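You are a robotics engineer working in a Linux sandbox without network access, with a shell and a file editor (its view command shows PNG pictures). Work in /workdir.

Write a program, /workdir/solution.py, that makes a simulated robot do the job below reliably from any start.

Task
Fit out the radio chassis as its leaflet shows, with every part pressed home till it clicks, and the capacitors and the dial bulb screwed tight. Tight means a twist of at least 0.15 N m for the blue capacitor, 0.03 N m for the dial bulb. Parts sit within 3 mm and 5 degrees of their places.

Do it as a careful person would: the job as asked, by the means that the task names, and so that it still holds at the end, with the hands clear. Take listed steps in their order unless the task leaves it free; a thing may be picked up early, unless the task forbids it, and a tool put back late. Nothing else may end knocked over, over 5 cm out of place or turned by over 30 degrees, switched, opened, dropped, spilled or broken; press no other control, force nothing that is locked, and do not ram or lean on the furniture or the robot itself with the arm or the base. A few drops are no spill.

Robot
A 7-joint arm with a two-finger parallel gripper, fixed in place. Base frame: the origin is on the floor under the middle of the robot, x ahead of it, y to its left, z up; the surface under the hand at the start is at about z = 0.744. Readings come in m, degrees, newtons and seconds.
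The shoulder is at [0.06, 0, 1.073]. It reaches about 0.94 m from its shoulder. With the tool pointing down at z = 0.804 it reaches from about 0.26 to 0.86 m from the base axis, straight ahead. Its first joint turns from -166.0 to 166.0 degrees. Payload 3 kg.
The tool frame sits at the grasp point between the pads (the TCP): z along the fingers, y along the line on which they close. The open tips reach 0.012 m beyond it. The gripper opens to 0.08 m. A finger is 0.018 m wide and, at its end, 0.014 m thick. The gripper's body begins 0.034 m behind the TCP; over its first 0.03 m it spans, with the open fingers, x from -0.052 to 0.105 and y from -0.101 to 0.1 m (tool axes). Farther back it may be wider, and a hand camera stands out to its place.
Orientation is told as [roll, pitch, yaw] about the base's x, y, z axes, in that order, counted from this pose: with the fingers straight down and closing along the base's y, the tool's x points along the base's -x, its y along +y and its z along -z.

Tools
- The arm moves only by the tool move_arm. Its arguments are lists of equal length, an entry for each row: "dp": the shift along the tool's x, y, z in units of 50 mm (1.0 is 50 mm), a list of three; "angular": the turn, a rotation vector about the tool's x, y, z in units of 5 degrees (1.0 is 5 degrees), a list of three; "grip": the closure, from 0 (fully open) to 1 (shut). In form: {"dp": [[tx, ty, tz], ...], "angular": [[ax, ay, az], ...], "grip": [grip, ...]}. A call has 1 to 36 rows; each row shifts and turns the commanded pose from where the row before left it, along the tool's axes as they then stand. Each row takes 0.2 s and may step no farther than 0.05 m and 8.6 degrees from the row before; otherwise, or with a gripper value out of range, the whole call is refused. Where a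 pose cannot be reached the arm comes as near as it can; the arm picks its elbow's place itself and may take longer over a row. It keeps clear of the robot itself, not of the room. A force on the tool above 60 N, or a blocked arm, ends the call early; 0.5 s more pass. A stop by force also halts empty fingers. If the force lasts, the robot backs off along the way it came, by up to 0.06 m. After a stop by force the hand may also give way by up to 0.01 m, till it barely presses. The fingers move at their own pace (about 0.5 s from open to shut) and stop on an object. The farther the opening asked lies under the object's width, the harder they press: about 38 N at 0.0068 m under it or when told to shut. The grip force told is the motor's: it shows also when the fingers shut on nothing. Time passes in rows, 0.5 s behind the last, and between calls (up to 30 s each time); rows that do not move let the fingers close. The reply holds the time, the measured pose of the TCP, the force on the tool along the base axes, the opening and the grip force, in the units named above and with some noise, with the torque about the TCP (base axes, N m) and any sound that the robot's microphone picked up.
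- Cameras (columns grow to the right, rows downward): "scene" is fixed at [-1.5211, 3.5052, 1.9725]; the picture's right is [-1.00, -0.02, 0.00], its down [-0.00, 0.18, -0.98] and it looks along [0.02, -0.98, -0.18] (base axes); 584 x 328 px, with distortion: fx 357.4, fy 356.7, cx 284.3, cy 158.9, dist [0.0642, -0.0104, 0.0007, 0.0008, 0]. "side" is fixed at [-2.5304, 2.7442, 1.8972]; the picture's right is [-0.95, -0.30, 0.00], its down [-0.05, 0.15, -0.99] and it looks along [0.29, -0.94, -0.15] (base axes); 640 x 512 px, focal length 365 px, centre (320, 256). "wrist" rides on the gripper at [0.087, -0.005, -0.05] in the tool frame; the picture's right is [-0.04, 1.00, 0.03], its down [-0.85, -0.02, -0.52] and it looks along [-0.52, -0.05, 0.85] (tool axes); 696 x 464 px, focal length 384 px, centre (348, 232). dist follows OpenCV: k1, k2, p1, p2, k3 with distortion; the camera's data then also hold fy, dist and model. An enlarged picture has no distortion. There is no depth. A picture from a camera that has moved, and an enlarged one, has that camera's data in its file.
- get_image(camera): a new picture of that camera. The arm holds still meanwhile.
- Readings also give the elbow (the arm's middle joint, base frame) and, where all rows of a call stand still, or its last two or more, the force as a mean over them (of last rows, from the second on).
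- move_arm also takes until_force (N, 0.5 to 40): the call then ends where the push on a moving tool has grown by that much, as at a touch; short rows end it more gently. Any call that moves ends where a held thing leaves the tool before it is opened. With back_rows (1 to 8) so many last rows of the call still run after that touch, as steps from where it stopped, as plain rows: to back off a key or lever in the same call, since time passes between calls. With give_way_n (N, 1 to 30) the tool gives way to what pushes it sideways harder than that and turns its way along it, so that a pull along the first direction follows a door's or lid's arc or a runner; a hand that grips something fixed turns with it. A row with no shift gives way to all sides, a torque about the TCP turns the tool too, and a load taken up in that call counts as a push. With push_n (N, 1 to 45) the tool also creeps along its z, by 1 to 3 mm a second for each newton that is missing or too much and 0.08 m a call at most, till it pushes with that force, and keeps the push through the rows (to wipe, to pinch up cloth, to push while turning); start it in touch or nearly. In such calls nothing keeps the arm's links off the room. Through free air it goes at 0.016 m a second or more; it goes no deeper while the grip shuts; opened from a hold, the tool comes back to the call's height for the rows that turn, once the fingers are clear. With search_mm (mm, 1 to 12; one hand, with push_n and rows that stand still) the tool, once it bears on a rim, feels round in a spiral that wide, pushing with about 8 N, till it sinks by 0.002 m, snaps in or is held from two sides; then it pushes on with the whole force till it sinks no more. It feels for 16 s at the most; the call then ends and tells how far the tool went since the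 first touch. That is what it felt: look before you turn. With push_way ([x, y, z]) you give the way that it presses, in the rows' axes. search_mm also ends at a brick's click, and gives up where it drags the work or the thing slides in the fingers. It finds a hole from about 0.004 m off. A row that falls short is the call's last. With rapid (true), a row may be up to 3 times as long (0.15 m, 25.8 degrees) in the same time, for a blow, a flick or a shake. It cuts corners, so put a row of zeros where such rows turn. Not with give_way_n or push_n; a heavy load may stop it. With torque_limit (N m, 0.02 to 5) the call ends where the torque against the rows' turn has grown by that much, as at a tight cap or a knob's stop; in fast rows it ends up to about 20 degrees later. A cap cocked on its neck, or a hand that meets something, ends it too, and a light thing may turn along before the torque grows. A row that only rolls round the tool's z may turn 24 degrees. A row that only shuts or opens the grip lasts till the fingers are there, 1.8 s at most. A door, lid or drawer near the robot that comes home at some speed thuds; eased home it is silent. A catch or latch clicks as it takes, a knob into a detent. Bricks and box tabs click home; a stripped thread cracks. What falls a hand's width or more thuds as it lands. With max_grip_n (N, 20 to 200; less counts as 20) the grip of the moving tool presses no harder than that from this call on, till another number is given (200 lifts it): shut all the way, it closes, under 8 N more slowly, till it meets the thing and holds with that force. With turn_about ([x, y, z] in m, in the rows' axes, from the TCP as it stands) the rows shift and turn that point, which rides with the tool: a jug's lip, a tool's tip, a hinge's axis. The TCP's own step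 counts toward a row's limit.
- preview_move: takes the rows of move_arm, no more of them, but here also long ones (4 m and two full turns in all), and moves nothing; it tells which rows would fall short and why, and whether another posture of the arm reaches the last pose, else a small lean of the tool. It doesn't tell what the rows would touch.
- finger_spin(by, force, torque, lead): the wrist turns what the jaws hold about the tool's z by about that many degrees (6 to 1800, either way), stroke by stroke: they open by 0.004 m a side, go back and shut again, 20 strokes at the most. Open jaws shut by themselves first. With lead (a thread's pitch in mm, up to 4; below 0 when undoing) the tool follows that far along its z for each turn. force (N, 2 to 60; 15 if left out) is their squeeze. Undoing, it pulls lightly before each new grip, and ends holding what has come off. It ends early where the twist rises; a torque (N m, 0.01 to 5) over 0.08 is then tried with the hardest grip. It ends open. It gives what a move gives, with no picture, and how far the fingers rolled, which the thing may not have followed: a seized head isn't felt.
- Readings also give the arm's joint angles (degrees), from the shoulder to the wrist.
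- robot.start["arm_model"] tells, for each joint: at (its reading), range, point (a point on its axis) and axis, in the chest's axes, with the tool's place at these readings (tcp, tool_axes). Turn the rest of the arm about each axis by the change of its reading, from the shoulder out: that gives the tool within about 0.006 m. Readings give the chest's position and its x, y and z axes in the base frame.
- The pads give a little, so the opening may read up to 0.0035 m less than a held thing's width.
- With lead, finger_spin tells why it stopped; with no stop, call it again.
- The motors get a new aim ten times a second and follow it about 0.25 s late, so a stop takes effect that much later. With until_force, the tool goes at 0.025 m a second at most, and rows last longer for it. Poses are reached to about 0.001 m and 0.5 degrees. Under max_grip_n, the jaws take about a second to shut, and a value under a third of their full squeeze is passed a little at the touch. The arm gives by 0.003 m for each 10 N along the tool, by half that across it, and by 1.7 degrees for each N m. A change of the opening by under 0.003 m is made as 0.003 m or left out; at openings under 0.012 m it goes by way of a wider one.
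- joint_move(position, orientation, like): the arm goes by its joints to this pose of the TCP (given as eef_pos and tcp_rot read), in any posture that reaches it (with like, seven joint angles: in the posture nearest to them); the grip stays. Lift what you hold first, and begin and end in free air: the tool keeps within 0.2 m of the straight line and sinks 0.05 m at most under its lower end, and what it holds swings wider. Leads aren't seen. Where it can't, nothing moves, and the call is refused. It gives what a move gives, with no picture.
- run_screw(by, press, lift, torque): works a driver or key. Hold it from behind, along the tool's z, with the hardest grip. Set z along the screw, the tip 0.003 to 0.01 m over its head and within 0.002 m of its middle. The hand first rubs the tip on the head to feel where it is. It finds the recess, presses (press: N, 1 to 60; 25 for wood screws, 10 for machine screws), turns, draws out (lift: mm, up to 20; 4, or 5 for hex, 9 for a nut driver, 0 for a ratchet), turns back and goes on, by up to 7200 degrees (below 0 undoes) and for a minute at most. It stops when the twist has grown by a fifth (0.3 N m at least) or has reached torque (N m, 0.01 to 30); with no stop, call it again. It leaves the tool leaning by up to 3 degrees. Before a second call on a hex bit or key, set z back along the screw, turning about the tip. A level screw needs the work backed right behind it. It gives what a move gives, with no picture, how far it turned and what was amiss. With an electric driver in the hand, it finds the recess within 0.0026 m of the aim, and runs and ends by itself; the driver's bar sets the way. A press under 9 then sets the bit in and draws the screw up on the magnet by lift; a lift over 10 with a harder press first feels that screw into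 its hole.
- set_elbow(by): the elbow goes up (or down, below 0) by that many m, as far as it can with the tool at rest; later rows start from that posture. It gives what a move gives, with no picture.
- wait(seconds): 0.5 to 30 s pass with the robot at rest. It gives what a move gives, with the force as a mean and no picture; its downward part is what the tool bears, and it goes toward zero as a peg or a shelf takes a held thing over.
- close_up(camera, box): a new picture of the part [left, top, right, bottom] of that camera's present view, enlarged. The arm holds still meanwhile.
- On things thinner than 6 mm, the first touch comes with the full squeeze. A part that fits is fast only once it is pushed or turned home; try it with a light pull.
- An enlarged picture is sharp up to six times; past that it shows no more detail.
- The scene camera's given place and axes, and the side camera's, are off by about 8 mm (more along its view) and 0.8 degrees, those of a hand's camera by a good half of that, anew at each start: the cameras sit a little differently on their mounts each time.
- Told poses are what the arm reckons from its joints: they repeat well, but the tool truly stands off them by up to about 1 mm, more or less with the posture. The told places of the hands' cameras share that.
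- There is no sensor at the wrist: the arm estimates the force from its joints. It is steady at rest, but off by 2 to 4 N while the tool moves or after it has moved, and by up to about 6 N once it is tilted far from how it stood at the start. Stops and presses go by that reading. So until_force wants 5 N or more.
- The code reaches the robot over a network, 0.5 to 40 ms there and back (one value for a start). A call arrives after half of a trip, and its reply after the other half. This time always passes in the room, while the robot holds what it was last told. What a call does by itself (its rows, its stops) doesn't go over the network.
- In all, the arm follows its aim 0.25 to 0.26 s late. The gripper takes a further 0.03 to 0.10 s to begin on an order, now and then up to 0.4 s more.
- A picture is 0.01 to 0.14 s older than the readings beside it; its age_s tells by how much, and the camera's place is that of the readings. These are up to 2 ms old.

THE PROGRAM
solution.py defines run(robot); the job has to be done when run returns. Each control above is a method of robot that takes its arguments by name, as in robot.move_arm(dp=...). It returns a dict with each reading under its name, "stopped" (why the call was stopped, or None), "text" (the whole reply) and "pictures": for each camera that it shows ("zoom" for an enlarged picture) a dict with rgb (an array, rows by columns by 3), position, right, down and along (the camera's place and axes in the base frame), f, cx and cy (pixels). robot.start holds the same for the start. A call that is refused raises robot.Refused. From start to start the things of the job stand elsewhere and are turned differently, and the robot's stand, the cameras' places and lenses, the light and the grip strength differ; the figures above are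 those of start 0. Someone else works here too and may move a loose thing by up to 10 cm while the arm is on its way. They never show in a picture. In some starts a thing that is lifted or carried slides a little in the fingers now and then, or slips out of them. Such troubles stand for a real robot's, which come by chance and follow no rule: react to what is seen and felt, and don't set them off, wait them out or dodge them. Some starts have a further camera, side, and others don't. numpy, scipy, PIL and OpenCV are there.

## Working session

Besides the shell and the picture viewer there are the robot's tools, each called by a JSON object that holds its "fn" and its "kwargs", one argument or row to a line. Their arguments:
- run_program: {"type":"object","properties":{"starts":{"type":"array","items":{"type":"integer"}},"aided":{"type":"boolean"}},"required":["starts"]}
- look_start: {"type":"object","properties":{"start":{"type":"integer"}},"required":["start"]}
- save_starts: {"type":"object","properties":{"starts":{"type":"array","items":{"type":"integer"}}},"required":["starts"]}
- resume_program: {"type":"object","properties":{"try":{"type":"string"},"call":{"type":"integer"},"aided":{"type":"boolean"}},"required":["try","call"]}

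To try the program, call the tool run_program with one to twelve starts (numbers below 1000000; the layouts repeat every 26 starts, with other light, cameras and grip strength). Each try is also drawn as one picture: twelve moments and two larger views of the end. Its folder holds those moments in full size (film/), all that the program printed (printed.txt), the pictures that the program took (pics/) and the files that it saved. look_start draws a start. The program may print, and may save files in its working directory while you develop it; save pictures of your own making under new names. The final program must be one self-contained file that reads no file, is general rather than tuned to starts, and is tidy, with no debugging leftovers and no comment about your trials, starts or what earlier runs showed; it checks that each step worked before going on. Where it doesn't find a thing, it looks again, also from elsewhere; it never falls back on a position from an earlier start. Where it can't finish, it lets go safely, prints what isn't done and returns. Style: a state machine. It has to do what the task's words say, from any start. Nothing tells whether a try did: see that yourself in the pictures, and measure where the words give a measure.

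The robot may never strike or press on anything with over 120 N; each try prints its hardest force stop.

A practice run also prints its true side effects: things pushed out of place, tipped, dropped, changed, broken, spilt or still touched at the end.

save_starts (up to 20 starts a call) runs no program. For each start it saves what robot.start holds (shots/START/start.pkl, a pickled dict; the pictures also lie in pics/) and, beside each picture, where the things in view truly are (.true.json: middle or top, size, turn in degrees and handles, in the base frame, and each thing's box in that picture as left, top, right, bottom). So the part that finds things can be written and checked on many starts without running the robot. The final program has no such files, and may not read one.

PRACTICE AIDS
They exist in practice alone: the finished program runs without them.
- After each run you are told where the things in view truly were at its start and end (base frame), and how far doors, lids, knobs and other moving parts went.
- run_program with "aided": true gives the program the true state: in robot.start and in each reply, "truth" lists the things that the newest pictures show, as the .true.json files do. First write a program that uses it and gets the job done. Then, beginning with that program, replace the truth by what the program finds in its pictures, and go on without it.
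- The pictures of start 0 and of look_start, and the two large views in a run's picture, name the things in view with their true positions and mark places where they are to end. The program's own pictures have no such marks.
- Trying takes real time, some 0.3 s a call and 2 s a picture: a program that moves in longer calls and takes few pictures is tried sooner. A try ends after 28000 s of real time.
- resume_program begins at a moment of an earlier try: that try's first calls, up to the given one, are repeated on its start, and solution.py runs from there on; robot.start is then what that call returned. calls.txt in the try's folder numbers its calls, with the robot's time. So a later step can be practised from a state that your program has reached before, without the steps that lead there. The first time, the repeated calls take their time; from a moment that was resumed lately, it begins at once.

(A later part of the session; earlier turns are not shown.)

View /workdir/pics/m.png

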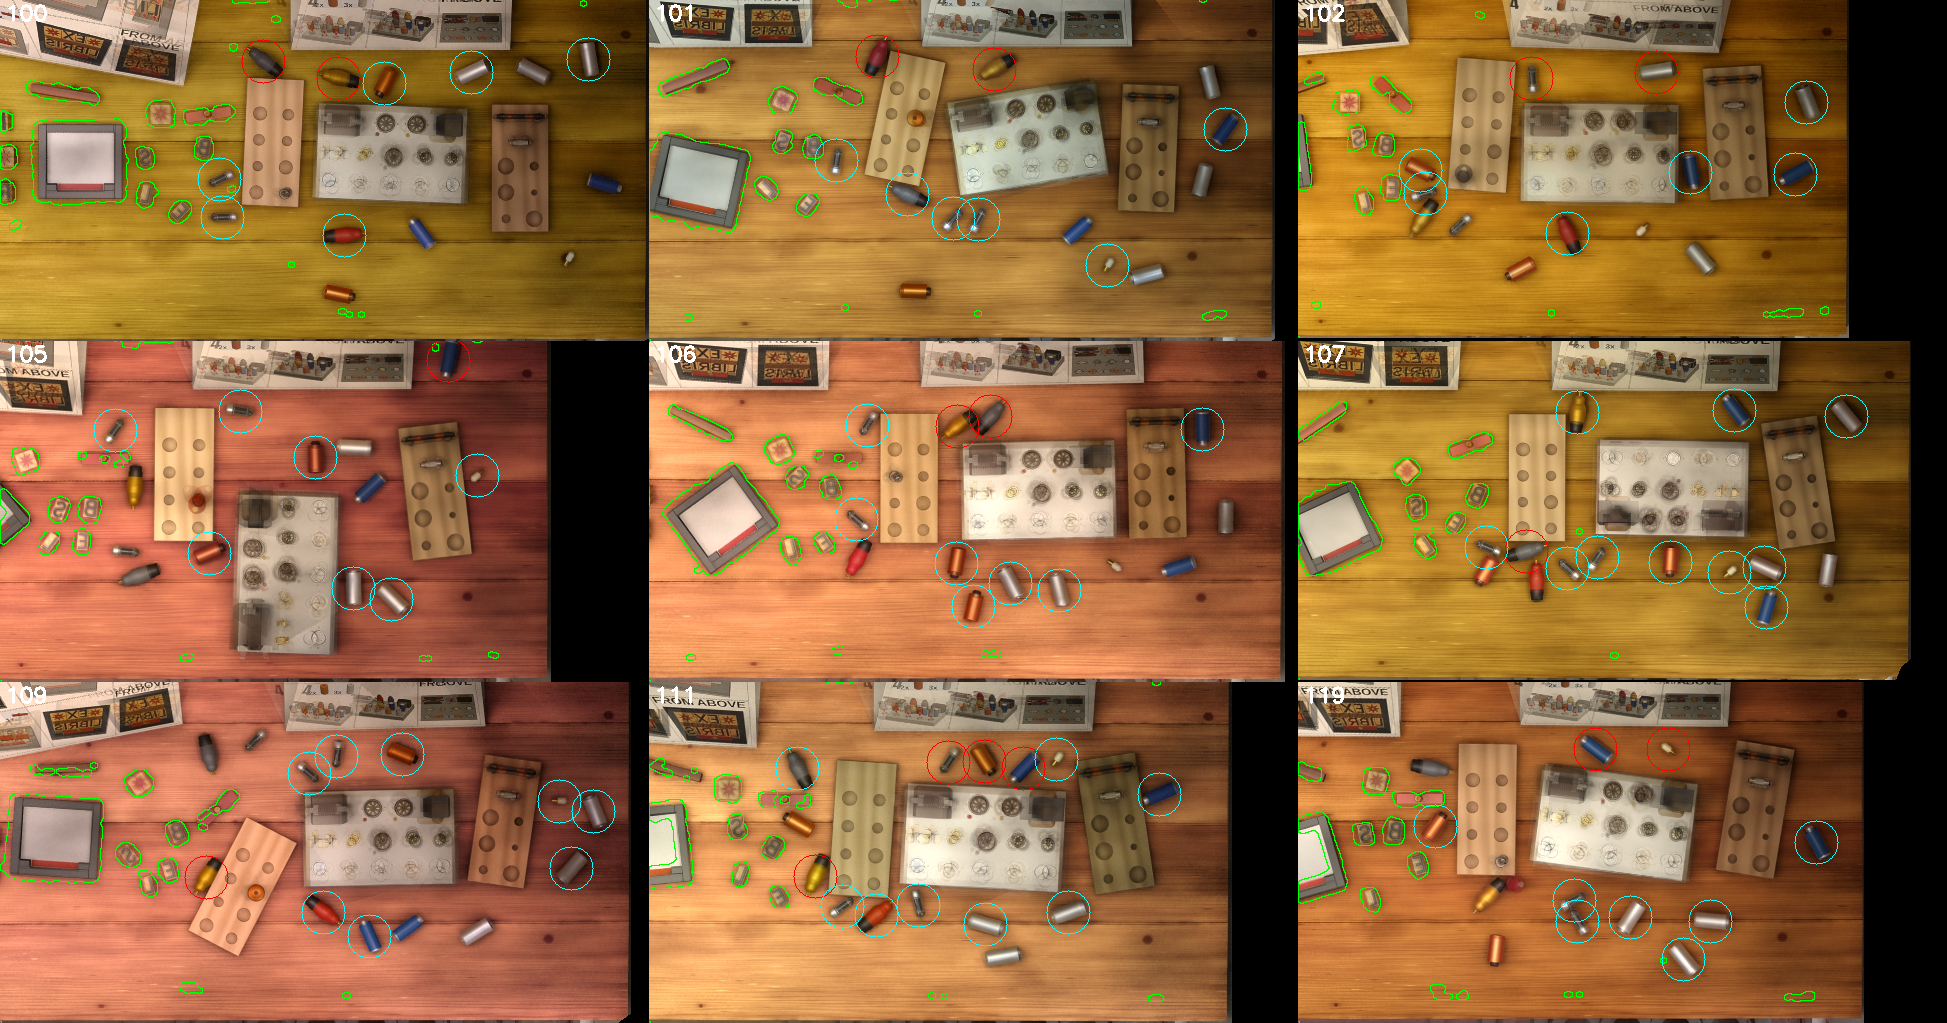

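```bash
cd /workdir && ls && wc -l src/*.py && cat src/00_head.py src/10_view.py
```

```text
data
dev
pics
runs
shots
solution.py
src
start0
   92 src/00_head.py
  147 src/10_view.py
   88 src/20_chassis.py
  120 src/25_room.py
  214 src/30_parts.py
   74 src/40_scene.py
  152 src/42_search.py
  289 src/50_arm.py
  103 src/60_plan.py
 1279 total
"""Fits out the radio chassis as its leaflet shows."""
from dataclasses import dataclass, field, replace
from itertools import islice, permutations, product

import cv2
import numpy as np
from scipy import fft, ndimage
from scipy.spatial.transform import Rotation, Slerp


# ---------------------------------------------------------------- geometry

MM = 0.001
UP = np.array([0.0, 0.0, 1.0])
TOOL_DOWN = np.diag([-1.0, 1.0, -1.0])
SHOULDER = np.array([0.06, 0.0, 1.073])
ROUGH_TABLE_Z = 0.744


def unit(v):
    return v / np.maximum(np.linalg.norm(v, axis=-1, keepdims=True), 1e-12)


def turn(axis, degrees):
    """Rotation matrix (or a stack of them) about 'x', 'y' or 'z'."""
    vector = np.radians(degrees)[..., None] * np.eye(3)["xyz".index(axis)]
    return Rotation.from_rotvec(vector).as_matrix()


def spin(vector):
    return Rotation.from_rotvec(vector).as_matrix()


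def heading(degrees):
    a = np.radians(degrees)
    return np.stack([np.cos(a), np.sin(a), 0 * a], -1)


def azimuth(v):
    return np.degrees(np.arctan2(v[..., 1], v[..., 0]))


def angle_between(a, b):
    return np.degrees(np.arccos(np.clip(np.sum(unit(a) * unit(b), -1), -1, 1)))


def flat_distance(a, b):
    return np.linalg.norm((a - b)[..., :2], axis=-1)


def corner_distance(a, b):
    """Signed distance from a square corner, given the distances beyond its two sides."""
    return np.hypot(np.maximum(a, 0), np.maximum(b, 0)) + np.minimum(np.maximum(a, b), 0)


class Grid:
    """A raster on a plane: columns run along axes[:, 0], rows along axes[:, 1]."""

    def __init__(self, origin, axes, x_range, y_range, step):
        self.axes, self.step = axes, step
        self.corner = origin + axes[:, :2] @ [x_range[0], y_range[0]]
        self.shape = tuple(int(round((r[1] - r[0]) / step)) + 1 for r in (y_range, x_range))

    def point(self, row, col):
        return self.corner + self.step * (np.multiply.outer(col, self.axes[:, 0])
                                          + np.multiply.outer(row, self.axes[:, 1]))

    def points(self):
        return self.point(*np.indices(self.shape))

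    def cell(self, points):
        local = (points - self.corner) @ self.axes[:, :2] / self.step
        return local[..., 1], local[..., 0]

    def window(self, middle, half):
        """The slices and the grid of the cells around a point."""
        first, last = (np.clip(np.round(np.array(self.cell(middle)) + side * half / self.step).astype(int),
                               0, np.array(self.shape) - 1) for side in (-1, 1))
        y_range, x_range = np.transpose([first, last]) * self.step
        return tuple(map(slice, first, last + 1)), Grid(self.corner, self.axes, x_range, y_range, self.step)


def robust_fit(misses, start, tolerances):
    """Minimises the rows of misses(x), playing down outliers, with a unit pull of x toward zero."""
    x = np.array(start, float)
    for tolerance in tolerances:
        base = misses(x)
        weight = np.broadcast_to(1 / (1 + (base ** 2).sum(1, keepdims=True) / tolerance ** 2), base.shape)
        slope = np.stack([(misses(x + 1e-3 * e) - base).ravel() / 1e-3 for e in np.eye(len(x))], 1)
        weighted = slope.T * weight.ravel()
        x -= np.linalg.solve(weighted @ slope + np.eye(len(x)), weighted @ base.ravel() + x)
    return x
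# ---------------------------------------------------------------- pictures

TONE_MIX = np.float32([[0.36, 0.5, 0.14], [1.6, -1.6, 0.0], [0.4, 0.4, -0.8]])
FINGER_CORNERS = MM * np.array([(x, y, z) for x in (-12, 12) for y, z in
                                ((-2, 14), (16, 14), (30, -24), (30, -36), (-2, -36))])


class View:
    """One picture of the hand camera, with the fingers masked out.

    It is kept as tones: the logarithms of lightness, red against green and yellow against blue.
    """
    LEVELS = np.float32(4096)

    def __init__(self, picture, tool, opening, mount_error):
        tone = np.log(picture["rgb"].astype(np.float32) / 255 + 0.08) @ TONE_MIX.T
        self.image = (tone * self.LEVELS).astype(np.int16)
        self.lightness = np.median(tone[::8, ::8, 0])
        self.f = picture["f"]
        self.centre = np.array([picture["cx"], picture["cy"]]) - 0.5
        self.told_eye = np.array(picture["position"], float)
        self.told_axes = np.stack([picture[k] for k in ("right", "down", "along")], 1)
        self.correct(mount_error)
        self.clear = np.full(tone.shape[:2], 255, np.uint8)
        for side in (-1, 1):
            self.mask(tool.world((FINGER_CORNERS + [0, opening / 2, 0]) * [1, side, 1]))

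    def correct(self, mount_error):
        self.eye = self.told_eye + self.told_axes @ mount_error[:3]
        self.axes = self.told_axes @ spin(mount_error[3:])

    def mask(self, corners):
        hull = cv2.convexHull(np.clip(self.project(corners), -2e4, 2e4).astype(np.int32))
        cv2.fillConvexPoly(self.clear, hull, 0)

    def project(self, points):
        local = (points - self.eye) @ self.axes
        return self.centre + self.f * local[..., :2] / np.maximum(local[..., 2:], 1e-4)

    def tone(self, pixels):
        return sample(self.image, pixels) / self.LEVELS

    def shows(self, pixels):
        return sample(self.clear, pixels) == 255

    def sees(self, points):
        return self.shows(self.project(points))

    def rectify(self, grid, lift=0.0):
        """The tones laid onto the grid's plane (shifted by lift), and where they are valid."""
        offset = grid.corner + lift * grid.axes[:, 2] - self.eye
        basis = self.axes.T @ np.column_stack([grid.step * grid.axes[:, :2], offset])
        lens = np.array([[self.f, 0, self.centre[0]], [0, self.f, self.centre[1]], [0, 0, 1]])
        warped, clear = (cv2.warpPerspective(image, lens @ basis, grid.shape[::-1],
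                                             flags=cv2.INTER_LINEAR | cv2.WARP_INVERSE_MAP)
                         for image in (self.image, self.clear))
        rows, cols = np.ogrid[:grid.shape[0], :grid.shape[1]]
        return warped / self.LEVELS, (clear == 255) & (basis[2, 0] * cols > 0.02 - basis[2, 1] * rows - basis[2, 2])

    def steepness(self, grid):
        """For each cell, the squared cosine of the angle under which it is seen."""
        x, y, z = np.float32((self.eye - grid.corner) @ grid.axes / grid.step)
        rows, cols = (np.arange(n, dtype=np.float32) for n in grid.shape)
        return z ** 2 / np.add.outer((rows - y) ** 2 + z ** 2, (cols - x) ** 2)


def sample(image, pixels):
    """Bilinear values at pixels; zero outside the image."""
    flat = np.clip(pixels.reshape(-1, 2), -9, 9999).astype(np.float32)
    padded = np.concatenate([flat, np.zeros((256 - len(flat) % 256, 2), np.float32)])
    values = cv2.remap(image, padded.reshape(-1, 256, 2), None, cv2.INTER_LINEAR)
    return values.reshape(len(padded), -1)[:len(flat)].reshape(pixels.shape[:-1] + image.shape[2:])


def edge_field(tone, valid, soft, blur=0.8):
    """Edge directions as complex numbers of twice their angle, with a strength that saturates."""
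    smooth = cv2.GaussianBlur(tone, (0, 0), blur)
    slope = cv2.Scharr(smooth, -1, 1, 0, scale=1 / 32) + 1j * cv2.Scharr(smooth, -1, 0, 1, scale=1 / 32)
    tensor = np.atleast_3d(slope ** 2).sum(2)
    inside = cv2.erode(valid.astype(np.uint8), np.ones((int(4 * blur) + 3,) * 2, np.uint8))
    return (inside * tensor / (np.abs(tensor) + soft ** 2)).astype(np.complex64)


def outline_kernel(points, normals, shape):
    """Spectrum of an outline given as complex points (in cells) and complex unit normals."""
    kernel = np.zeros(shape, np.complex64)
    cells = tuple(np.round(c).astype(int) % n for c, n in zip((points.imag, points.real), shape))
    np.add.at(kernel, cells, normals ** 2 / len(points))
    return np.conj(fft.fft2(kernel))


def match_outline(edges, points, normals, angles, blur=1.0):
    """For each cell, the best agreement of the turned outline with the edges, and its angle."""
    margin = int(np.abs(points).max()) + 1
    shape = [fft.next_fast_len(n + margin) for n in edges.shape]
    spectrum = ndimage.fourier_gaussian(fft.fft2(edges, shape), blur)
    best, best_angle = np.full(edges.shape, -1.0, np.float32), np.zeros(edges.shape, np.float32)
    for angle in angles:
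        rotor = np.exp(1j * np.radians(angle))
        score = fft.ifft2(spectrum * outline_kernel(points * rotor, normals * rotor, shape))
        score = score.real[:edges.shape[0], :edges.shape[1]]
        best_angle[score > best] = angle
        best = np.maximum(best, score)
    return best, best_angle


def polygon_outline(corners, step):
    """Evenly spaced complex points and normals along a closed polygon."""
    closed = np.append(corners, corners[0])
    run = np.append(0, np.cumsum(np.abs(np.diff(closed))))
    at = np.arange(step / 2, run[-1], step)
    side = np.diff(closed)[np.searchsorted(run, at) - 1]
    return np.interp(at, run, closed), 1j * side / np.abs(side)


def box_outline(half_x, half_y, step):
    return polygon_outline(half_x * np.array([1, -1, -1, 1]) + 1j * half_y * np.array([1, 1, -1, -1]), step)


def peak(score):
    """Row, column (to a fraction of a cell) and value of the maximum."""
    row, col = np.unravel_index(np.argmax(score), score.shape)
    around = np.pad(score, 1, "edge")[row:row + 3, col:col + 3]
    shift = [(a - c) / min(2 * (a - 2 * b + c), -1e-9) for a, b, c in (around[:, 1], around[1])]
    return row + shift[0], col + shift[1], float(score[row, col])


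def peaks(score, least, apart, count):
    """Cells of the highest local maxima."""
    cells = np.argwhere((score == cv2.dilate(score, np.ones((2 * apart + 1,) * 2))) & (score > least))
    return [tuple(cell) for cell in cells[np.argsort(-score[tuple(cells.T)])[:count]]]


def locate_round(view, centre, radius, reach):
    """Pixel and score of the middle of a level round thing within reach of where it is expected."""
    step = radius / 9
    half = step * np.ceil((reach + 1.6 * radius) / step)
    grid = Grid(centre, np.eye(3), (-half, half), (-half, half), step)
    tone, valid = view.rectify(grid)
    cells_per_pixel = np.linalg.norm(centre - view.eye) / view.f / step
    edges = edge_field(tone * np.float32([1, 0.4, 0.4]), valid, 0.03 / max(cells_per_pixel, 1.5), 1.0)
    offsets = np.add.outer(1j * np.arange(-13, 14), np.arange(-13, 14))
    weight = np.exp(-((np.abs(offsets) - 8) / 3) ** 2)
    ring = (weight / weight.sum() * np.exp(2j * np.angle(offsets))).astype(np.complex64)
    score = cv2.matchTemplate(*(np.dstack([a.real, a.imag]) for a in (edges, ring)), cv2.TM_CCORR)
    row, col, value = peak(score)
    return view.project(grid.point(row + 13, col + 13)), value
```

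```bash
cd /workdir && cat src/20_chassis.py src/25_room.py
```

```text
# ---------------------------------------------------------------- the chassis
# Sizes are those of the design in mm; the real set is larger or smaller by a measured scale.

PLATE_HALF = (160, 100)
PLATE_TOP = 45
SOCKET_RADIUS = {"valve": 17.5, "capacitor": 13, "glass": 14, "coil": 15, "bulb": 9}
SOCKETS = {"valve": [(5, 0), (45.8, 64), (-12.2, 64)],
           "capacitor": [(68, 0), (130, 0)],
           "glass": [(-128, -64), (0, -64), (128, -64)],
           "coil": [(-64, -64), (64, -64)],
           "bulb": [(-55, 0)]}
RIMS = np.array([(x, y, PLATE_TOP + 8, SOCKET_RADIUS[name] - 1)
                 for name, places in SOCKETS.items() for x, y in places], float)
MARKS = np.array([(x + side * (r + 6), y, PLATE_TOP + 0.4, 1.9) for x, y, _, r in RIMS for side in (-1, 1)]
                 + [(x - 16, y - 21, PLATE_TOP + 0.4, 4.2) for x, y in SOCKETS["valve"]], float)


@dataclass
class Placement:
    """Where something stands on the table: the middle of its foot, its turn and its scale."""
    origin: np.ndarray
    yaw: float
    scale: float

    def world(self, design):
        return self.origin + MM * self.scale * np.asarray(design, float) @ turn("z", self.yaw).T

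    def design(self, points):
        return (points - self.origin) @ turn("z", self.yaw) / (MM * self.scale)

    def moved(self, by):
        return Placement(self.origin + by[:3], self.yaw + np.degrees(by[3]), self.scale + by[4])


def plan_outline():
    """The chassis from above: the sockets' rings and the plate's edge, in design mm."""
    around = np.exp(2j * np.pi * np.arange(32) / 32)
    rings = [(x + 1j * y + k * r * around, around) for x, y, _, r in RIMS for k in (0.8, 1.05)]
    return [np.concatenate(a) for a in zip(*rings, box_outline(*PLATE_HALF, 6))]


def spot_chassis(view, table_z, scales):
    """The best place for the chassis in one view, and its score."""
    grid = Grid(UP * (table_z + 0.045), np.eye(3), (0.0, 1.0), (-0.9, 0.9), 2.5 * MM)
    edges = edge_field(*view.rectify(grid), 0.05, 0.6)
    points, normals = plan_outline()
    found = []
    for scale in scales:
        score, angle = match_outline(edges, points * scale * MM / grid.step, normals, range(0, 360, 3), 0.7)
        row, col, value = peak(score)
        origin = grid.point(row, col) - 0.045 * UP
        found.append((Placement(origin, float(angle[round(row), round(col)]), scale), value))
    return max(found, key=lambda f: f[1])


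def sight_marks(view, chassis, marks, reach, least):
    """Design points and pixels of those round marks that the view shows clearly."""
    seen = []
    for mark in marks[view.sees(chassis.world(marks[:, :3]))]:
        pixel, score = locate_round(view, chassis.world(mark[:3]), mark[3] * MM * chassis.scale, reach)
        if score > least:
            seen.append(np.append(mark[:3], pixel))
    return np.array(seen).reshape(-1, 5)


def fit_chassis(views, chassis, marks, reach, spread, mount_error=None):
    """Fits the chassis (x, y, z, yaw and scale, held to their spread) to its marks in the views.

    With a mount error given, that is fitted too. Returns both and the number of agreeing marks.
    """
    fine = marks is MARKS
    sights = [sight_marks(v, chassis, marks, reach, 0.4 if fine else 0.2) for v in views]
    spread = np.append(spread, [] if mount_error is None else [0.005] * 3 + [0.01] * 3)
    noise = 0.3 * MM if fine else 1.2 * MM
    per_pixel = [(chassis.world(s[:, :3]) - v.eye) @ v.axes[:, 2:] / v.f / noise for v, s in zip(views, sights)]

    def misses(x):
        moved, found = chassis.moved(x[:5] * spread[:5]), []
        for view, seen, weight in zip(views, sights, per_pixel):
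            if mount_error is not None:
                view.correct(mount_error + x[5:] * spread[5:])
            found.append((view.project(moved.world(seen[:, :3])) - seen[:, 3:]) * weight)
        return np.concatenate(found)

    x = robust_fit(misses, np.zeros(len(spread)), np.geomspace(12, 1.2, 12))
    agreeing = int((np.linalg.norm(misses(x), axis=1) < 2.5).sum())
    x = x * spread
    return chassis.moved(x[:5]), None if mount_error is None else mount_error + x[5:], agreeing
# ---------------------------------------------------------------- the table and the leaflets

CARD_WIDTH, CARD_DEPTH, CARD_HEIGHT, CARD_SLOPE = 420, 193, 265, 60
PRINTED_VALVES = {"red valve": (1.3, 0.35), "gold valve": (0.45, 0.55), "grey valve": (0.0, 0.0)}


@dataclass
class Table:
    """The table's top: x runs along its front edge, y toward the back, counted from the robot."""
    frame: Placement
    low: np.ndarray
    high: np.ndarray

    def margins(self, points):
        """How far the points lie inside the left, front, right and back edges."""
        local = self.frame.design(points)[..., :2] * MM
        return np.concatenate([local - self.low, self.high - local], -1)


def typical_tone(views, points):
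    return np.median(np.concatenate([v.tone(v.project(points))[v.sees(points)] for v in views]), 0)


def plate_tone(views, chassis):
    return typical_tone(views, chassis.world(list(product(range(-150, 151, 10), (-92, -32, 28), [PLATE_TOP]))))


class WoodMap:
    """How much each spot at the table's height has the colour of its wood (1) rather than a grey (0)."""
    STEP = 0.005

    def __init__(self, views, chassis):
        grey = plate_tone(views, chassis)[1:]
        before = chassis.origin + 0.19 * heading(azimuth(-chassis.origin) + np.arange(-60.0, 60))
        wood = typical_tone(views, before)[1:] - grey
        self.origin = UP * chassis.origin[2]
        self.grid = Grid(self.origin, np.eye(3), (-0.5, 1.5), (-1.5, 1.5), self.STEP)
        total = weights = 0
        for view in views:
            tone, valid = view.rectify(self.grid)
            weight = valid * view.steepness(self.grid) ** 3
            total = total + weight * np.clip((tone[..., 1:] - grey) @ wood / (wood @ wood), 0.1, 0.9)
            weights = weights + weight
        self.share = total / np.where(weights > 0, weights, np.nan)

    def turned(self, yaw, x_range, y_range):
        grid = Grid(self.origin, turn("z", yaw), x_range, y_range, self.STEP)
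        return grid, ndimage.map_coordinates(self.share, self.grid.cell(grid.points()), order=1, cval=np.nan)


def rise(values, axis):
    """From -1 to 1: how clearly the values step up along the axis."""
    return np.nan_to_num(np.tanh((np.roll(values, -2, axis) - np.roll(values, 2, axis)) / 0.5))


def find_table(wood, bearing):
    """The table from its straight edges; a side that does not show is taken to be far away."""
    def front_edge(yaw):
        share = wood.turned(yaw, (-1, 1), (0.1, 0.45))[1]
        return rise(share, 0)[2:-2].sum(1).max()

    yaw = max(bearing - 90 + np.arange(-45, 45, 0.5), key=front_edge)
    share = wood.turned(yaw, (-1, 1), (0, 1.3))[1]
    ys, xs = np.linspace(0, 1.3, share.shape[0]), np.linspace(-1, 1, share.shape[1])
    across = ndimage.uniform_filter1d(rise(share, 0).sum(1), 3)
    front = ys[np.argmax(across * (ys > 0.1) * (ys < 0.45))]
    back = ys[np.argmin(across * (ys > front + 0.7) * (ys < 1.28))]
    along = ndimage.uniform_filter1d(rise(share, 1)[(ys > front) & (ys < back)].mean(0), 3) * (np.abs(xs) < 0.98)
    left = xs[np.argmax(along)] if along.max() > 0.5 else -1.5
    right = xs[np.argmin(along)] if along.min() < -0.25 else 1.5
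    return Table(Placement(wood.origin, yaw, 1), np.array([left, front]), np.array([right, back]))


def best_run(values):
    """Start and end of the stretch with the greatest sum."""
    sums = np.append(0, np.cumsum(values))
    end = np.argmax(sums - np.minimum.accumulate(sums))
    return np.argmin(sums[:end + 1]), end


def find_cards(wood, table):
    """The standing leaflets, from the long straight edges where their feet meet the wood."""
    found = []
    for yaw in table.frame.yaw + np.arange(-30.0, 31):
        grid, share = wood.turned(yaw, (-1.1, 1.1), (0.3, 1.3))
        to_back = table.margins(grid.points())[..., 3]
        foot = -ndimage.uniform_filter1d(rise(share, 0), 2, 0) * (to_back > 0.1) * (to_back < 0.42)
        score = ndimage.uniform_filter1d(foot, int(CARD_WIDTH * MM / grid.step), 1)
        for row, col in np.argwhere((score == ndimage.maximum_filter(score, 61)) & (score > 0.35)):
            first = max(col - 54, 0)
            start, end = best_run(np.nan_to_num(0.5 - share[row + 1:row + 3, first:col + 55]).sum(0))
            scale = np.clip((end - start - 2) * grid.step / MM / CARD_WIDTH, 0.92, 1.1)
            card = Placement(grid.point(row - 1, first + (start + end - 1) / 2), yaw, scale)
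            found.append((score[row, col], replace(card, origin=card.world([0, CARD_DEPTH / 2, 0]))))
    cards = []
    for _, card in sorted(found, key=lambda f: -f[0]):
        if all(flat_distance(card.origin, other.origin) > 0.4 for other in cards):
            cards.append(card)
    return cards


def read_plan(view, card):
    """The names of the valves that the leaflet's plan shows in the three large sockets, or None."""
    face = turn("z", card.yaw) @ turn("x", CARD_SLOPE)
    grid = Grid(card.world([0, -CARD_DEPTH / 2, 0]), face, (-0.24, 0.24), (-0.01, 0.33), 0.8 * MM * card.scale)
    tone, valid = view.rectify(grid)
    edges, (points, normals) = edge_field(tone, valid, 0.03, 0.6), plan_outline()
    row, col, score, size = max(((*peak(match_outline(edges, points * size, normals, (-1, 0, 1), 0.7)[0]), size)
                                 for size in np.arange(0.42, 0.54, 0.0125)), key=lambda found: found[2])
    if score < 0.45:
        return None

    def hue(places):
        cells = col + 1j * row + size * places
        return np.median(sample(tone, np.stack([cells.real, cells.imag], 1)), 0)[1:]

    plate = hue(np.arange(-150, 150, 5) - 35j)
    hues = [hue(x + 1j * y + 10 * np.exp(0.2j * np.arange(32))) - plate for x, y in SOCKETS["valve"]]
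    return min(permutations(PRINTED_VALVES),
               key=lambda names: np.square(np.array([PRINTED_VALVES[name] for name in names]) - hues).sum())
```

```bash
cd /workdir && cat src/30_parts.py src/40_scene.py
```

```text
# ---------------------------------------------------------------- the parts
# Every part is round: its profile lists (height over the foot, radius) in design mm, band by band.

def big_valve(colour):
    return [("black", (0, 11), (2, 12.8), (11, 12.8), (12, 14.3), (21.5, 14.3)),
            (colour, (41, 16.5), (52, 16.5), (64, 11.5), (74, 11.5), (78.3, 8), (80, 4)),
            ("brass", (87, 4))]


PROFILES = {
    "dial bulb": [("brass", (0, 3.4), (1.3, 4.8), (13, 4.8)), ("cream", (16, 6.8), (28, 6.8), (31, 5.3), (34, 2))],
    "fuse": [("silver", (0, 5), (9, 5)), ("cream", (29, 5)), ("silver", (38, 5))],
    "aerial rod": [("black", (0, 5), (20, 5)), ("copper", (36, 5)), ("black", (64, 5)),
                   ("copper", (80, 5)), ("black", (100, 5))],
    "red valve": big_valve("red"),
    "gold valve": big_valve("gold"),
    "grey valve": big_valve("grey"),
    "capacitor": [("silver", (0, 6.5), (1.8, 8), (9, 8)), ("blue", (9, 13.9), (68, 13.9)),
                  ("silver", (70.5, 13.6), (72, 12))],
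    "glass valve": [("silver", (0, 9), (1.8, 10.4), (12, 10.4)), ("glass", (16, 10.4)),
                    ("anode", (43.5, 10.4)), ("glass", (49.5, 10.4), (53, 8), (56, 3), (60, 1))],
    "coil": [("brown", (0, 7.2), (2, 8.8), (9, 8.8)), ("copper", (9, 16), (61, 16), (64, 13))],
    "screening can": [("hollow", (0, 15)), ("tin", (0, 16.5), (12, 16.5), (14, 16), (65, 16), (68, 13)),
                      ("mirror", (68, 6.3)), ("hole", (68, 0.1))],
}
COLOURS = {  # mean and spread of the tones, counted from the picture's lightness and the hue of the plate
    "black": ((-0.95, 0.15, 0.05), (0.32, 0.22, 0.15)), "grey": ((-0.38, 0.01, -0.05), (0.25, 0.09, 0.07)),
    "silver": ((-0.05, 0.08, 0.01), (0.36, 0.18, 0.16)), "tin": ((0.02, 0.06, 0.0), (0.36, 0.16, 0.13)),
    "glass": ((-0.38, 0.28, 0.19), (0.27, 0.23, 0.2)), "cream": ((0.33, 0.06, 0.06), (0.25, 0.08, 0.08)),
    "brass": ((-0.38, 0.4, 0.56), (0.36, 0.24, 0.23)), "gold": ((-0.32, 0.41, 0.89), (0.32, 0.16, 0.2)),
    "copper": ((-0.55, 0.93, 0.65), (0.4, 0.26, 0.22)), "red": ((-0.52, 1.41, 0.53), (0.28, 0.26, 0.22)),
    "blue": ((-0.56, -0.46, -0.53), (0.3, 0.19, 0.13)), "hole": ((-1.3, 0.18, 0.05), (0.35, 0.2, 0.2)),
    "brown": ((-0.84, 0.56, 0.31), (0.38, 0.25, 0.23)), "anode": ((-0.45, 0.17, 0.1), (0.25, 0.21, 0.18)),
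    "hollow": ((-0.9, 0.2, 0.1), (0.35, 0.25, 0.2)), "mirror": ((-0.2, 0.4, 0.3), (0.4, 0.35, 0.35)),
}


class Kind:
    """The shape of one kind of part in metres, with heights counted from its middle."""
    CELL = 0.5 * MM

    def __init__(self, name, scale):
        self.name, self.mm = name, MM * scale
        corners = [(colour, *corner) for colour, *band in PROFILES[name] for corner in band]
        corners = [(corners[0][0], 0, 0)] + corners + [(*corners[-1][:2], 0)]
        self.colours = np.array([c[0] for c in corners[1:]])
        self.length = corners[-1][1] * self.mm
        self.profile = np.array([c[1:] for c in corners]) * self.mm - [self.length / 2, 0]
        self.radius = self.profile[:, 1].max()
        self.normals = unit(np.diff(self.profile, axis=0))[:, ::-1] * [-1, 1]
        self.spacing = self.length / 40 + self.radius / 10
        self.spread_samples()
        heights, radii = np.ogrid[-0.15:0.15:self.CELL, 0:0.15:self.CELL]
        inside = radii < self.radius_at(heights)
        self.distances = self.CELL * (ndimage.distance_transform_edt(~inside) - ndimage.distance_transform_edt(inside))

    def spread_samples(self):
        """Places along the flanks and around the rims, where edges may show, and all over the skin."""
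        run = np.append(0, np.cumsum(np.linalg.norm(np.diff(self.profile, axis=0), axis=1)))
        at = np.arange(self.spacing / 2, run[-1], self.spacing)
        face = np.searchsorted(run, at) - 1
        places = np.stack([np.interp(at, run, p) for p in self.profile.T], 1)
        self.flank, self.flank_face = (a[self.normals[face, 1] > 0.1] for a in (places, face))
        self.rim_corner, self.rim_angle = self.go_round(self.profile)
        place, angle = self.go_round(places)
        self.skin, self.skin_normals = revolve(places[place], angle), revolve(self.normals[face[place]], angle)
        bands, self.skin_band = np.unique(self.colours[face[place]], return_inverse=True)
        self.skin_tones = np.array([COLOURS[band] for band in bands])[self.skin_band]

    def go_round(self, places):
        """Indices of the places and angles, evenly spaced around the circles through the places."""
        counts = (2 * np.pi * places[:, 1] / self.spacing).astype(int)
        angles = [2 * np.pi * (np.arange(n) + 0.5) / max(n, 1) for n in counts]
        return np.repeat(np.arange(len(counts)), counts), np.concatenate(angles)

    def radius_at(self, heights):
        return np.interp(heights, *self.profile.T, left=0, right=0)


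@dataclass(eq=False)
class Part:
    """A part at a pose; its axis points from the foot to the top."""
    kind: Kind
    centre: np.ndarray
    axis: np.ndarray
    score: float = 0.0

    def at(self, heights):
        return self.centre + np.multiply.outer(heights, self.axis)

    @property
    def extent(self):
        return np.abs(self.axis) * self.kind.length / 2 + self.kind.radius * np.sqrt(1.0001 - self.axis ** 2)

    def distance(self, points):
        offsets = points - self.centre
        heights = offsets @ self.axis
        radii = np.sqrt(np.maximum((offsets ** 2).sum(-1) - heights ** 2, 0))
        return ndimage.map_coordinates(self.kind.distances, np.array([heights + 0.15, radii]) / Kind.CELL,
                                       order=0, mode="nearest")

    def skin(self):
        return self.centre + self.kind.skin @ self.frame().T

    def frame(self, toward=UP):
        """Columns: the axis, a direction across, and the direction off the axis nearest to toward."""
        across = unit(np.cross(toward + [1e-6, 2e-6, 0], self.axis))
        return np.column_stack([self.axis, across, np.cross(self.axis, across)])

    def outline(self, eye):
        """Points and tangents of the edges that show from the eye."""
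        kind, frame = self.kind, self.frame(eye - self.centre)
        local_eye = (eye - self.centre) @ frame

        def facing_limit(face, place):
            normal = kind.normals[face]
            return ((normal * place).sum(1) - normal[:, 0] * local_eye[0]) / (normal[:, 1] * local_eye[2] + 1e-9)

        limit = facing_limit(kind.flank_face, kind.flank)
        grazed = np.abs(limit) < 1
        corner = kind.rim_corner
        lower, upper = (np.cos(kind.rim_angle) > facing_limit(f, kind.profile[corner]) for f in (corner - 1, corner))
        shows = (lower ^ upper) | (lower & (kind.colours[corner - 1] != kind.colours[corner]))
        points = [revolve(kind.profile[corner[shows]], kind.rim_angle[shows])]
        tangents = [np.cross([1, 0, 0], points[0])]
        for angle in (np.arccos(limit[grazed]), -np.arccos(limit[grazed])):
            points.append(revolve(kind.flank[grazed], angle))
            tangents.append(revolve(kind.normals[kind.flank_face[grazed], ::-1] * [1, -1], angle))
        points, tangents = np.concatenate(points), unit(np.concatenate(tangents))
        ray = points + np.geomspace(0.002, 0.05, 8)[:, None, None] * unit(local_eye - points)
        free = (np.hypot(ray[..., 1], ray[..., 2]) > kind.radius_at(ray[..., 0]) - 0.2 * MM).all(0)
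        return self.centre + points[free] @ frame.T, tangents[free] @ frame.T


def revolve(places, angles):
    """Points at (height, radius) places, turned about the first axis away from the third."""
    height, radius = np.moveaxis(places, -1, 0)
    return np.stack(np.broadcast_arrays(height, radius * np.sin(angles), radius * np.cos(angles)), -1)


def edges_near(view, part, reach, moves, hidden):
    """Edges across the part's outline in one view.

    For each visible outline point: offsets (m) and strengths of the edges, how far the point goes across the
    outline under each of the small moves (shift and turn), its weight on each of the outline's four sides,
    and the size of a pixel there.
    """
    points, tangents = part.outline(view.eye)
    keep = view.sees(points) & ~hidden(points, view.eye)
    points, tangents = points[keep], tangents[keep]
    pixels = view.project(points)
    size = ((points - view.eye) @ view.axes[:, 2] / view.f)[:, None]
    along = (view.project(points + 1e-5 * tangents) - pixels) * size / 1e-5
    across = unit(along)[:, ::-1] * [1, -1]
    shifted = points + 1e-5 * (moves[:, None, :3] + np.cross(moves[:, None, 3:], points - part.centre))
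    slopes = ((view.project(shifted) - pixels) * across * size).sum(2).T / 1e-5

    offsets = np.linspace(-reach, reach, 25)
    span = np.maximum(0.9, reach / 12 / size)
    line = pixels[:, None] + offsets[:, None] * (across / size)[:, None]
    tone = np.array([[view.tone(line + (span * (a * across + 1.5 * b * unit(along)))[:, None])
                      for b in (-1, 0, 1)] for a in (-1, 1)])
    step = np.linalg.norm((tone[1] - tone[0]).mean(0), axis=2)
    skew = np.linalg.norm((tone[:, 2] - tone[:, 0]).mean(0), axis=2) / 1.5
    before, here, after = step[:, :-2], step[:, 1:-1], step[:, 2:]
    contrast = np.maximum(here - skew[:, 1:-1], 0) * ((here > before) & (here >= after))
    fraction = np.clip((before - after) / np.minimum(2 * (before - 2 * here + after), -1e-9), -0.5, 0.5)
    strength = contrast ** 2 / (contrast ** 2 + 0.07 ** 2) * view.shows(line[:, 1:-1])
    height, aside, _ = ((points - part.centre) @ part.frame(view.eye - part.centre)).T
    side = np.where(np.abs(tangents @ part.axis) < 0.8, height > 0, 2 + (aside > 0))
    weights = np.eye(4)[side] * np.linalg.norm(along, axis=1, keepdims=True)
    return offsets[1:-1] + fraction * reach / 12, strength, slopes, weights, size[:, 0]


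def nothing_hidden(points, eye):
    return np.zeros(len(points), bool)


def fit_part(views, part, moves, reaches, hidden=nothing_hidden):
    """The part, shifted and turned by about the given moves, so that its outline lies on the views' edges."""
    x, fitted = np.zeros(len(moves)), part
    for reach in reaches:
        offsets, strength, slopes, sides, size = map(
            np.concatenate, zip(*(edges_near(v, fitted, reach, moves, hidden) for v in views)))
        offsets += (slopes @ x)[:, None]
        weight, finest = sides.sum(1), np.hypot(0.7 * size, 0.25 * MM)
        for width in np.geomspace(reach / 1.5, reach / 12, 12):
            blur = np.maximum(width, finest)
            match = strength * np.exp(-0.5 * ((offsets - (slopes @ x)[:, None]) / blur[:, None]) ** 2)
            total = (match ** 2).sum(1) + 1e-12
            weighted = slopes.T * (weight * total / (total + 0.2) / np.hypot(blur / 2, 2 * finest) ** 2)
            x = np.linalg.solve(weighted @ slopes + np.eye(len(x)), weighted @ ((match ** 2 * offsets).sum(1) / total))
        shift, twist = np.split(x @ moves, 2)
        overall = match.max(1) @ weight / (weight.sum() + 5)
        score = 1 / np.mean((sides.sum(0) + 4) / (match.max(1) @ sides + 4 * overall + 1e-9))
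        fitted = Part(part.kind, part.centre + shift, spin(twist) @ part.axis, score)
    return fitted


def colour_match(views, part, white, hidden=nothing_hidden):
    """From 0 to 1: how well the views show the colours of the part's bands on its skin."""
    kind, frame = part.kind, part.frame()
    points, normals = part.centre + kind.skin @ frame.T, kind.skin_normals @ frame.T
    matches = areas = np.zeros(kind.skin_band.max() + 1)
    for view in views:
        facing = (unit(view.eye - points) * normals).sum(1) - 0.2
        seen = np.flatnonzero(facing > 0)
        seen = seen[view.sees(points[seen]) & ~hidden(points[seen], view.eye)]
        off = view.tone(view.project(points[seen])) - [view.lightness, *white[1:]] - kind.skin_tones[seen, 0]
        off[:, 0] = 1.25 * (off[:, 0] - 0.6 * off[:, 0].sum() / (len(off) + 1))
        match = 1 / (1 + (((off / kind.skin_tones[seen, 1]) ** 2).sum(1) / 7) ** 2)
        matches = matches + np.bincount(kind.skin_band[seen], facing[seen] * match, len(areas))
        areas = areas + np.bincount(kind.skin_band[seen], facing[seen], len(areas))
    return float(np.exp(np.average(np.log(matches / (areas + 1e-9) + 0.03), weights=np.sqrt(areas) + 1e-9)))
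# ---------------------------------------------------------------- what is in the way

FAR = 0.06
CHASSIS_BOXES = [((-160, 160), (-100, 100), PLATE_TOP),  # the plate
                 ((-148, -62), (38, 90), 85),  # the tuning capacitor
                 ((-159, -139), (55, 73), 103), ((-71, -51), (55, 73), 103),  # the clips of the rod
                 ((-138, -127.8), (-8, 8), 63.5), ((-108.2, -98), (-8, 8), 63.5),  # the clips of the fuse
                 ((83, 152), (46, 82), 101), ((95, 140), (33, 95), 90)]  # the transformer


class Block:
    """A box that stands on the table, perhaps with rounded corners or a sloping front."""

    def __init__(self, frame, x_range, y_range, height, rounding=0.0, slope=None):
        self.frame, self.rounding, self.slope = frame, rounding, slope
        self.middle = np.array([np.mean(x_range), np.mean(y_range), 0])
        self.half = np.array([np.ptp(x_range) / 2, np.ptp(y_range) / 2, height])
        self.centre = frame.world(self.middle + UP * height / 2)
        self.extent = np.abs(turn("z", frame.yaw)) @ (self.half * [1, 1, 0.5]) * MM * frame.scale

    def distance(self, points):
        local = self.frame.design(points) - self.middle
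        beyond = np.abs(local) - self.half
        aside = corner_distance(*(beyond[:, :2] + self.rounding).T) - self.rounding
        distance = corner_distance(aside, beyond[:, 2])
        if self.slope:
            distance = np.maximum(distance, (local + [0, self.half[1], 0]) @ turn("x", self.slope)[:, 2])
        return distance * MM * self.frame.scale


def chassis_blocks(chassis):
    sockets = [((x - r, x + r), (y - r, y + r), 57, r)
               for name, r in SOCKET_RADIUS.items() for x, y in SOCKETS[name]]
    return [Block(chassis, *box) for box in CHASSIS_BOXES + sockets]


def card_block(card):
    x, y = CARD_WIDTH / 2 + 4, CARD_DEPTH / 2 + 3
    return Block(card, (-x, x), (-y, y), CARD_HEIGHT + 5, slope=CARD_SLOPE)


@dataclass
class Scene:
    """The table, the walls taken to stand along its sides and back, and the solids on it."""
    table: Table
    solids: list

    def without(self, *things):
        return Scene(self.table, [s for s in self.solids if s not in things])

    def to_solids(self, points, far=FAR):
        flat = points.reshape(-1, 3)
        distance = np.full(len(flat), far)
        x, y, z = np.ascontiguousarray(flat.T)
        low, high = np.array([(c.min(initial=9), c.max(initial=-9)) for c in (x, y, z)]).T
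        for solid in self.solids:
            first, last = solid.centre - solid.extent - far, solid.centre + solid.extent + far
            if (first < high).all() and (last > low).all():
                near = np.flatnonzero((z < last[2]) & (x > first[0]) & (x < last[0]) & (y > first[1]) & (y < last[1]))
                distance[near] = np.minimum(distance[near], solid.distance(flat[near]))
        return distance.reshape(points.shape[:-1])

    def to_walls(self, points):
        return self.table.margins(points)[..., [0, 2, 3]].min(-1)

    def height(self, points):
        return points[..., 2] - self.table.frame.origin[2]

    def clearance(self, points, far=FAR):
        return np.minimum.reduce([self.to_solids(points, far), self.to_walls(points), self.height(points)])

    def hidden(self, points, eye):
        ray = points + np.linspace(0.004, 0.14, 18)[:, None, None] * unit(eye - points)
        return (self.to_solids(ray, MM) < 0.5 * MM).any(0)
```

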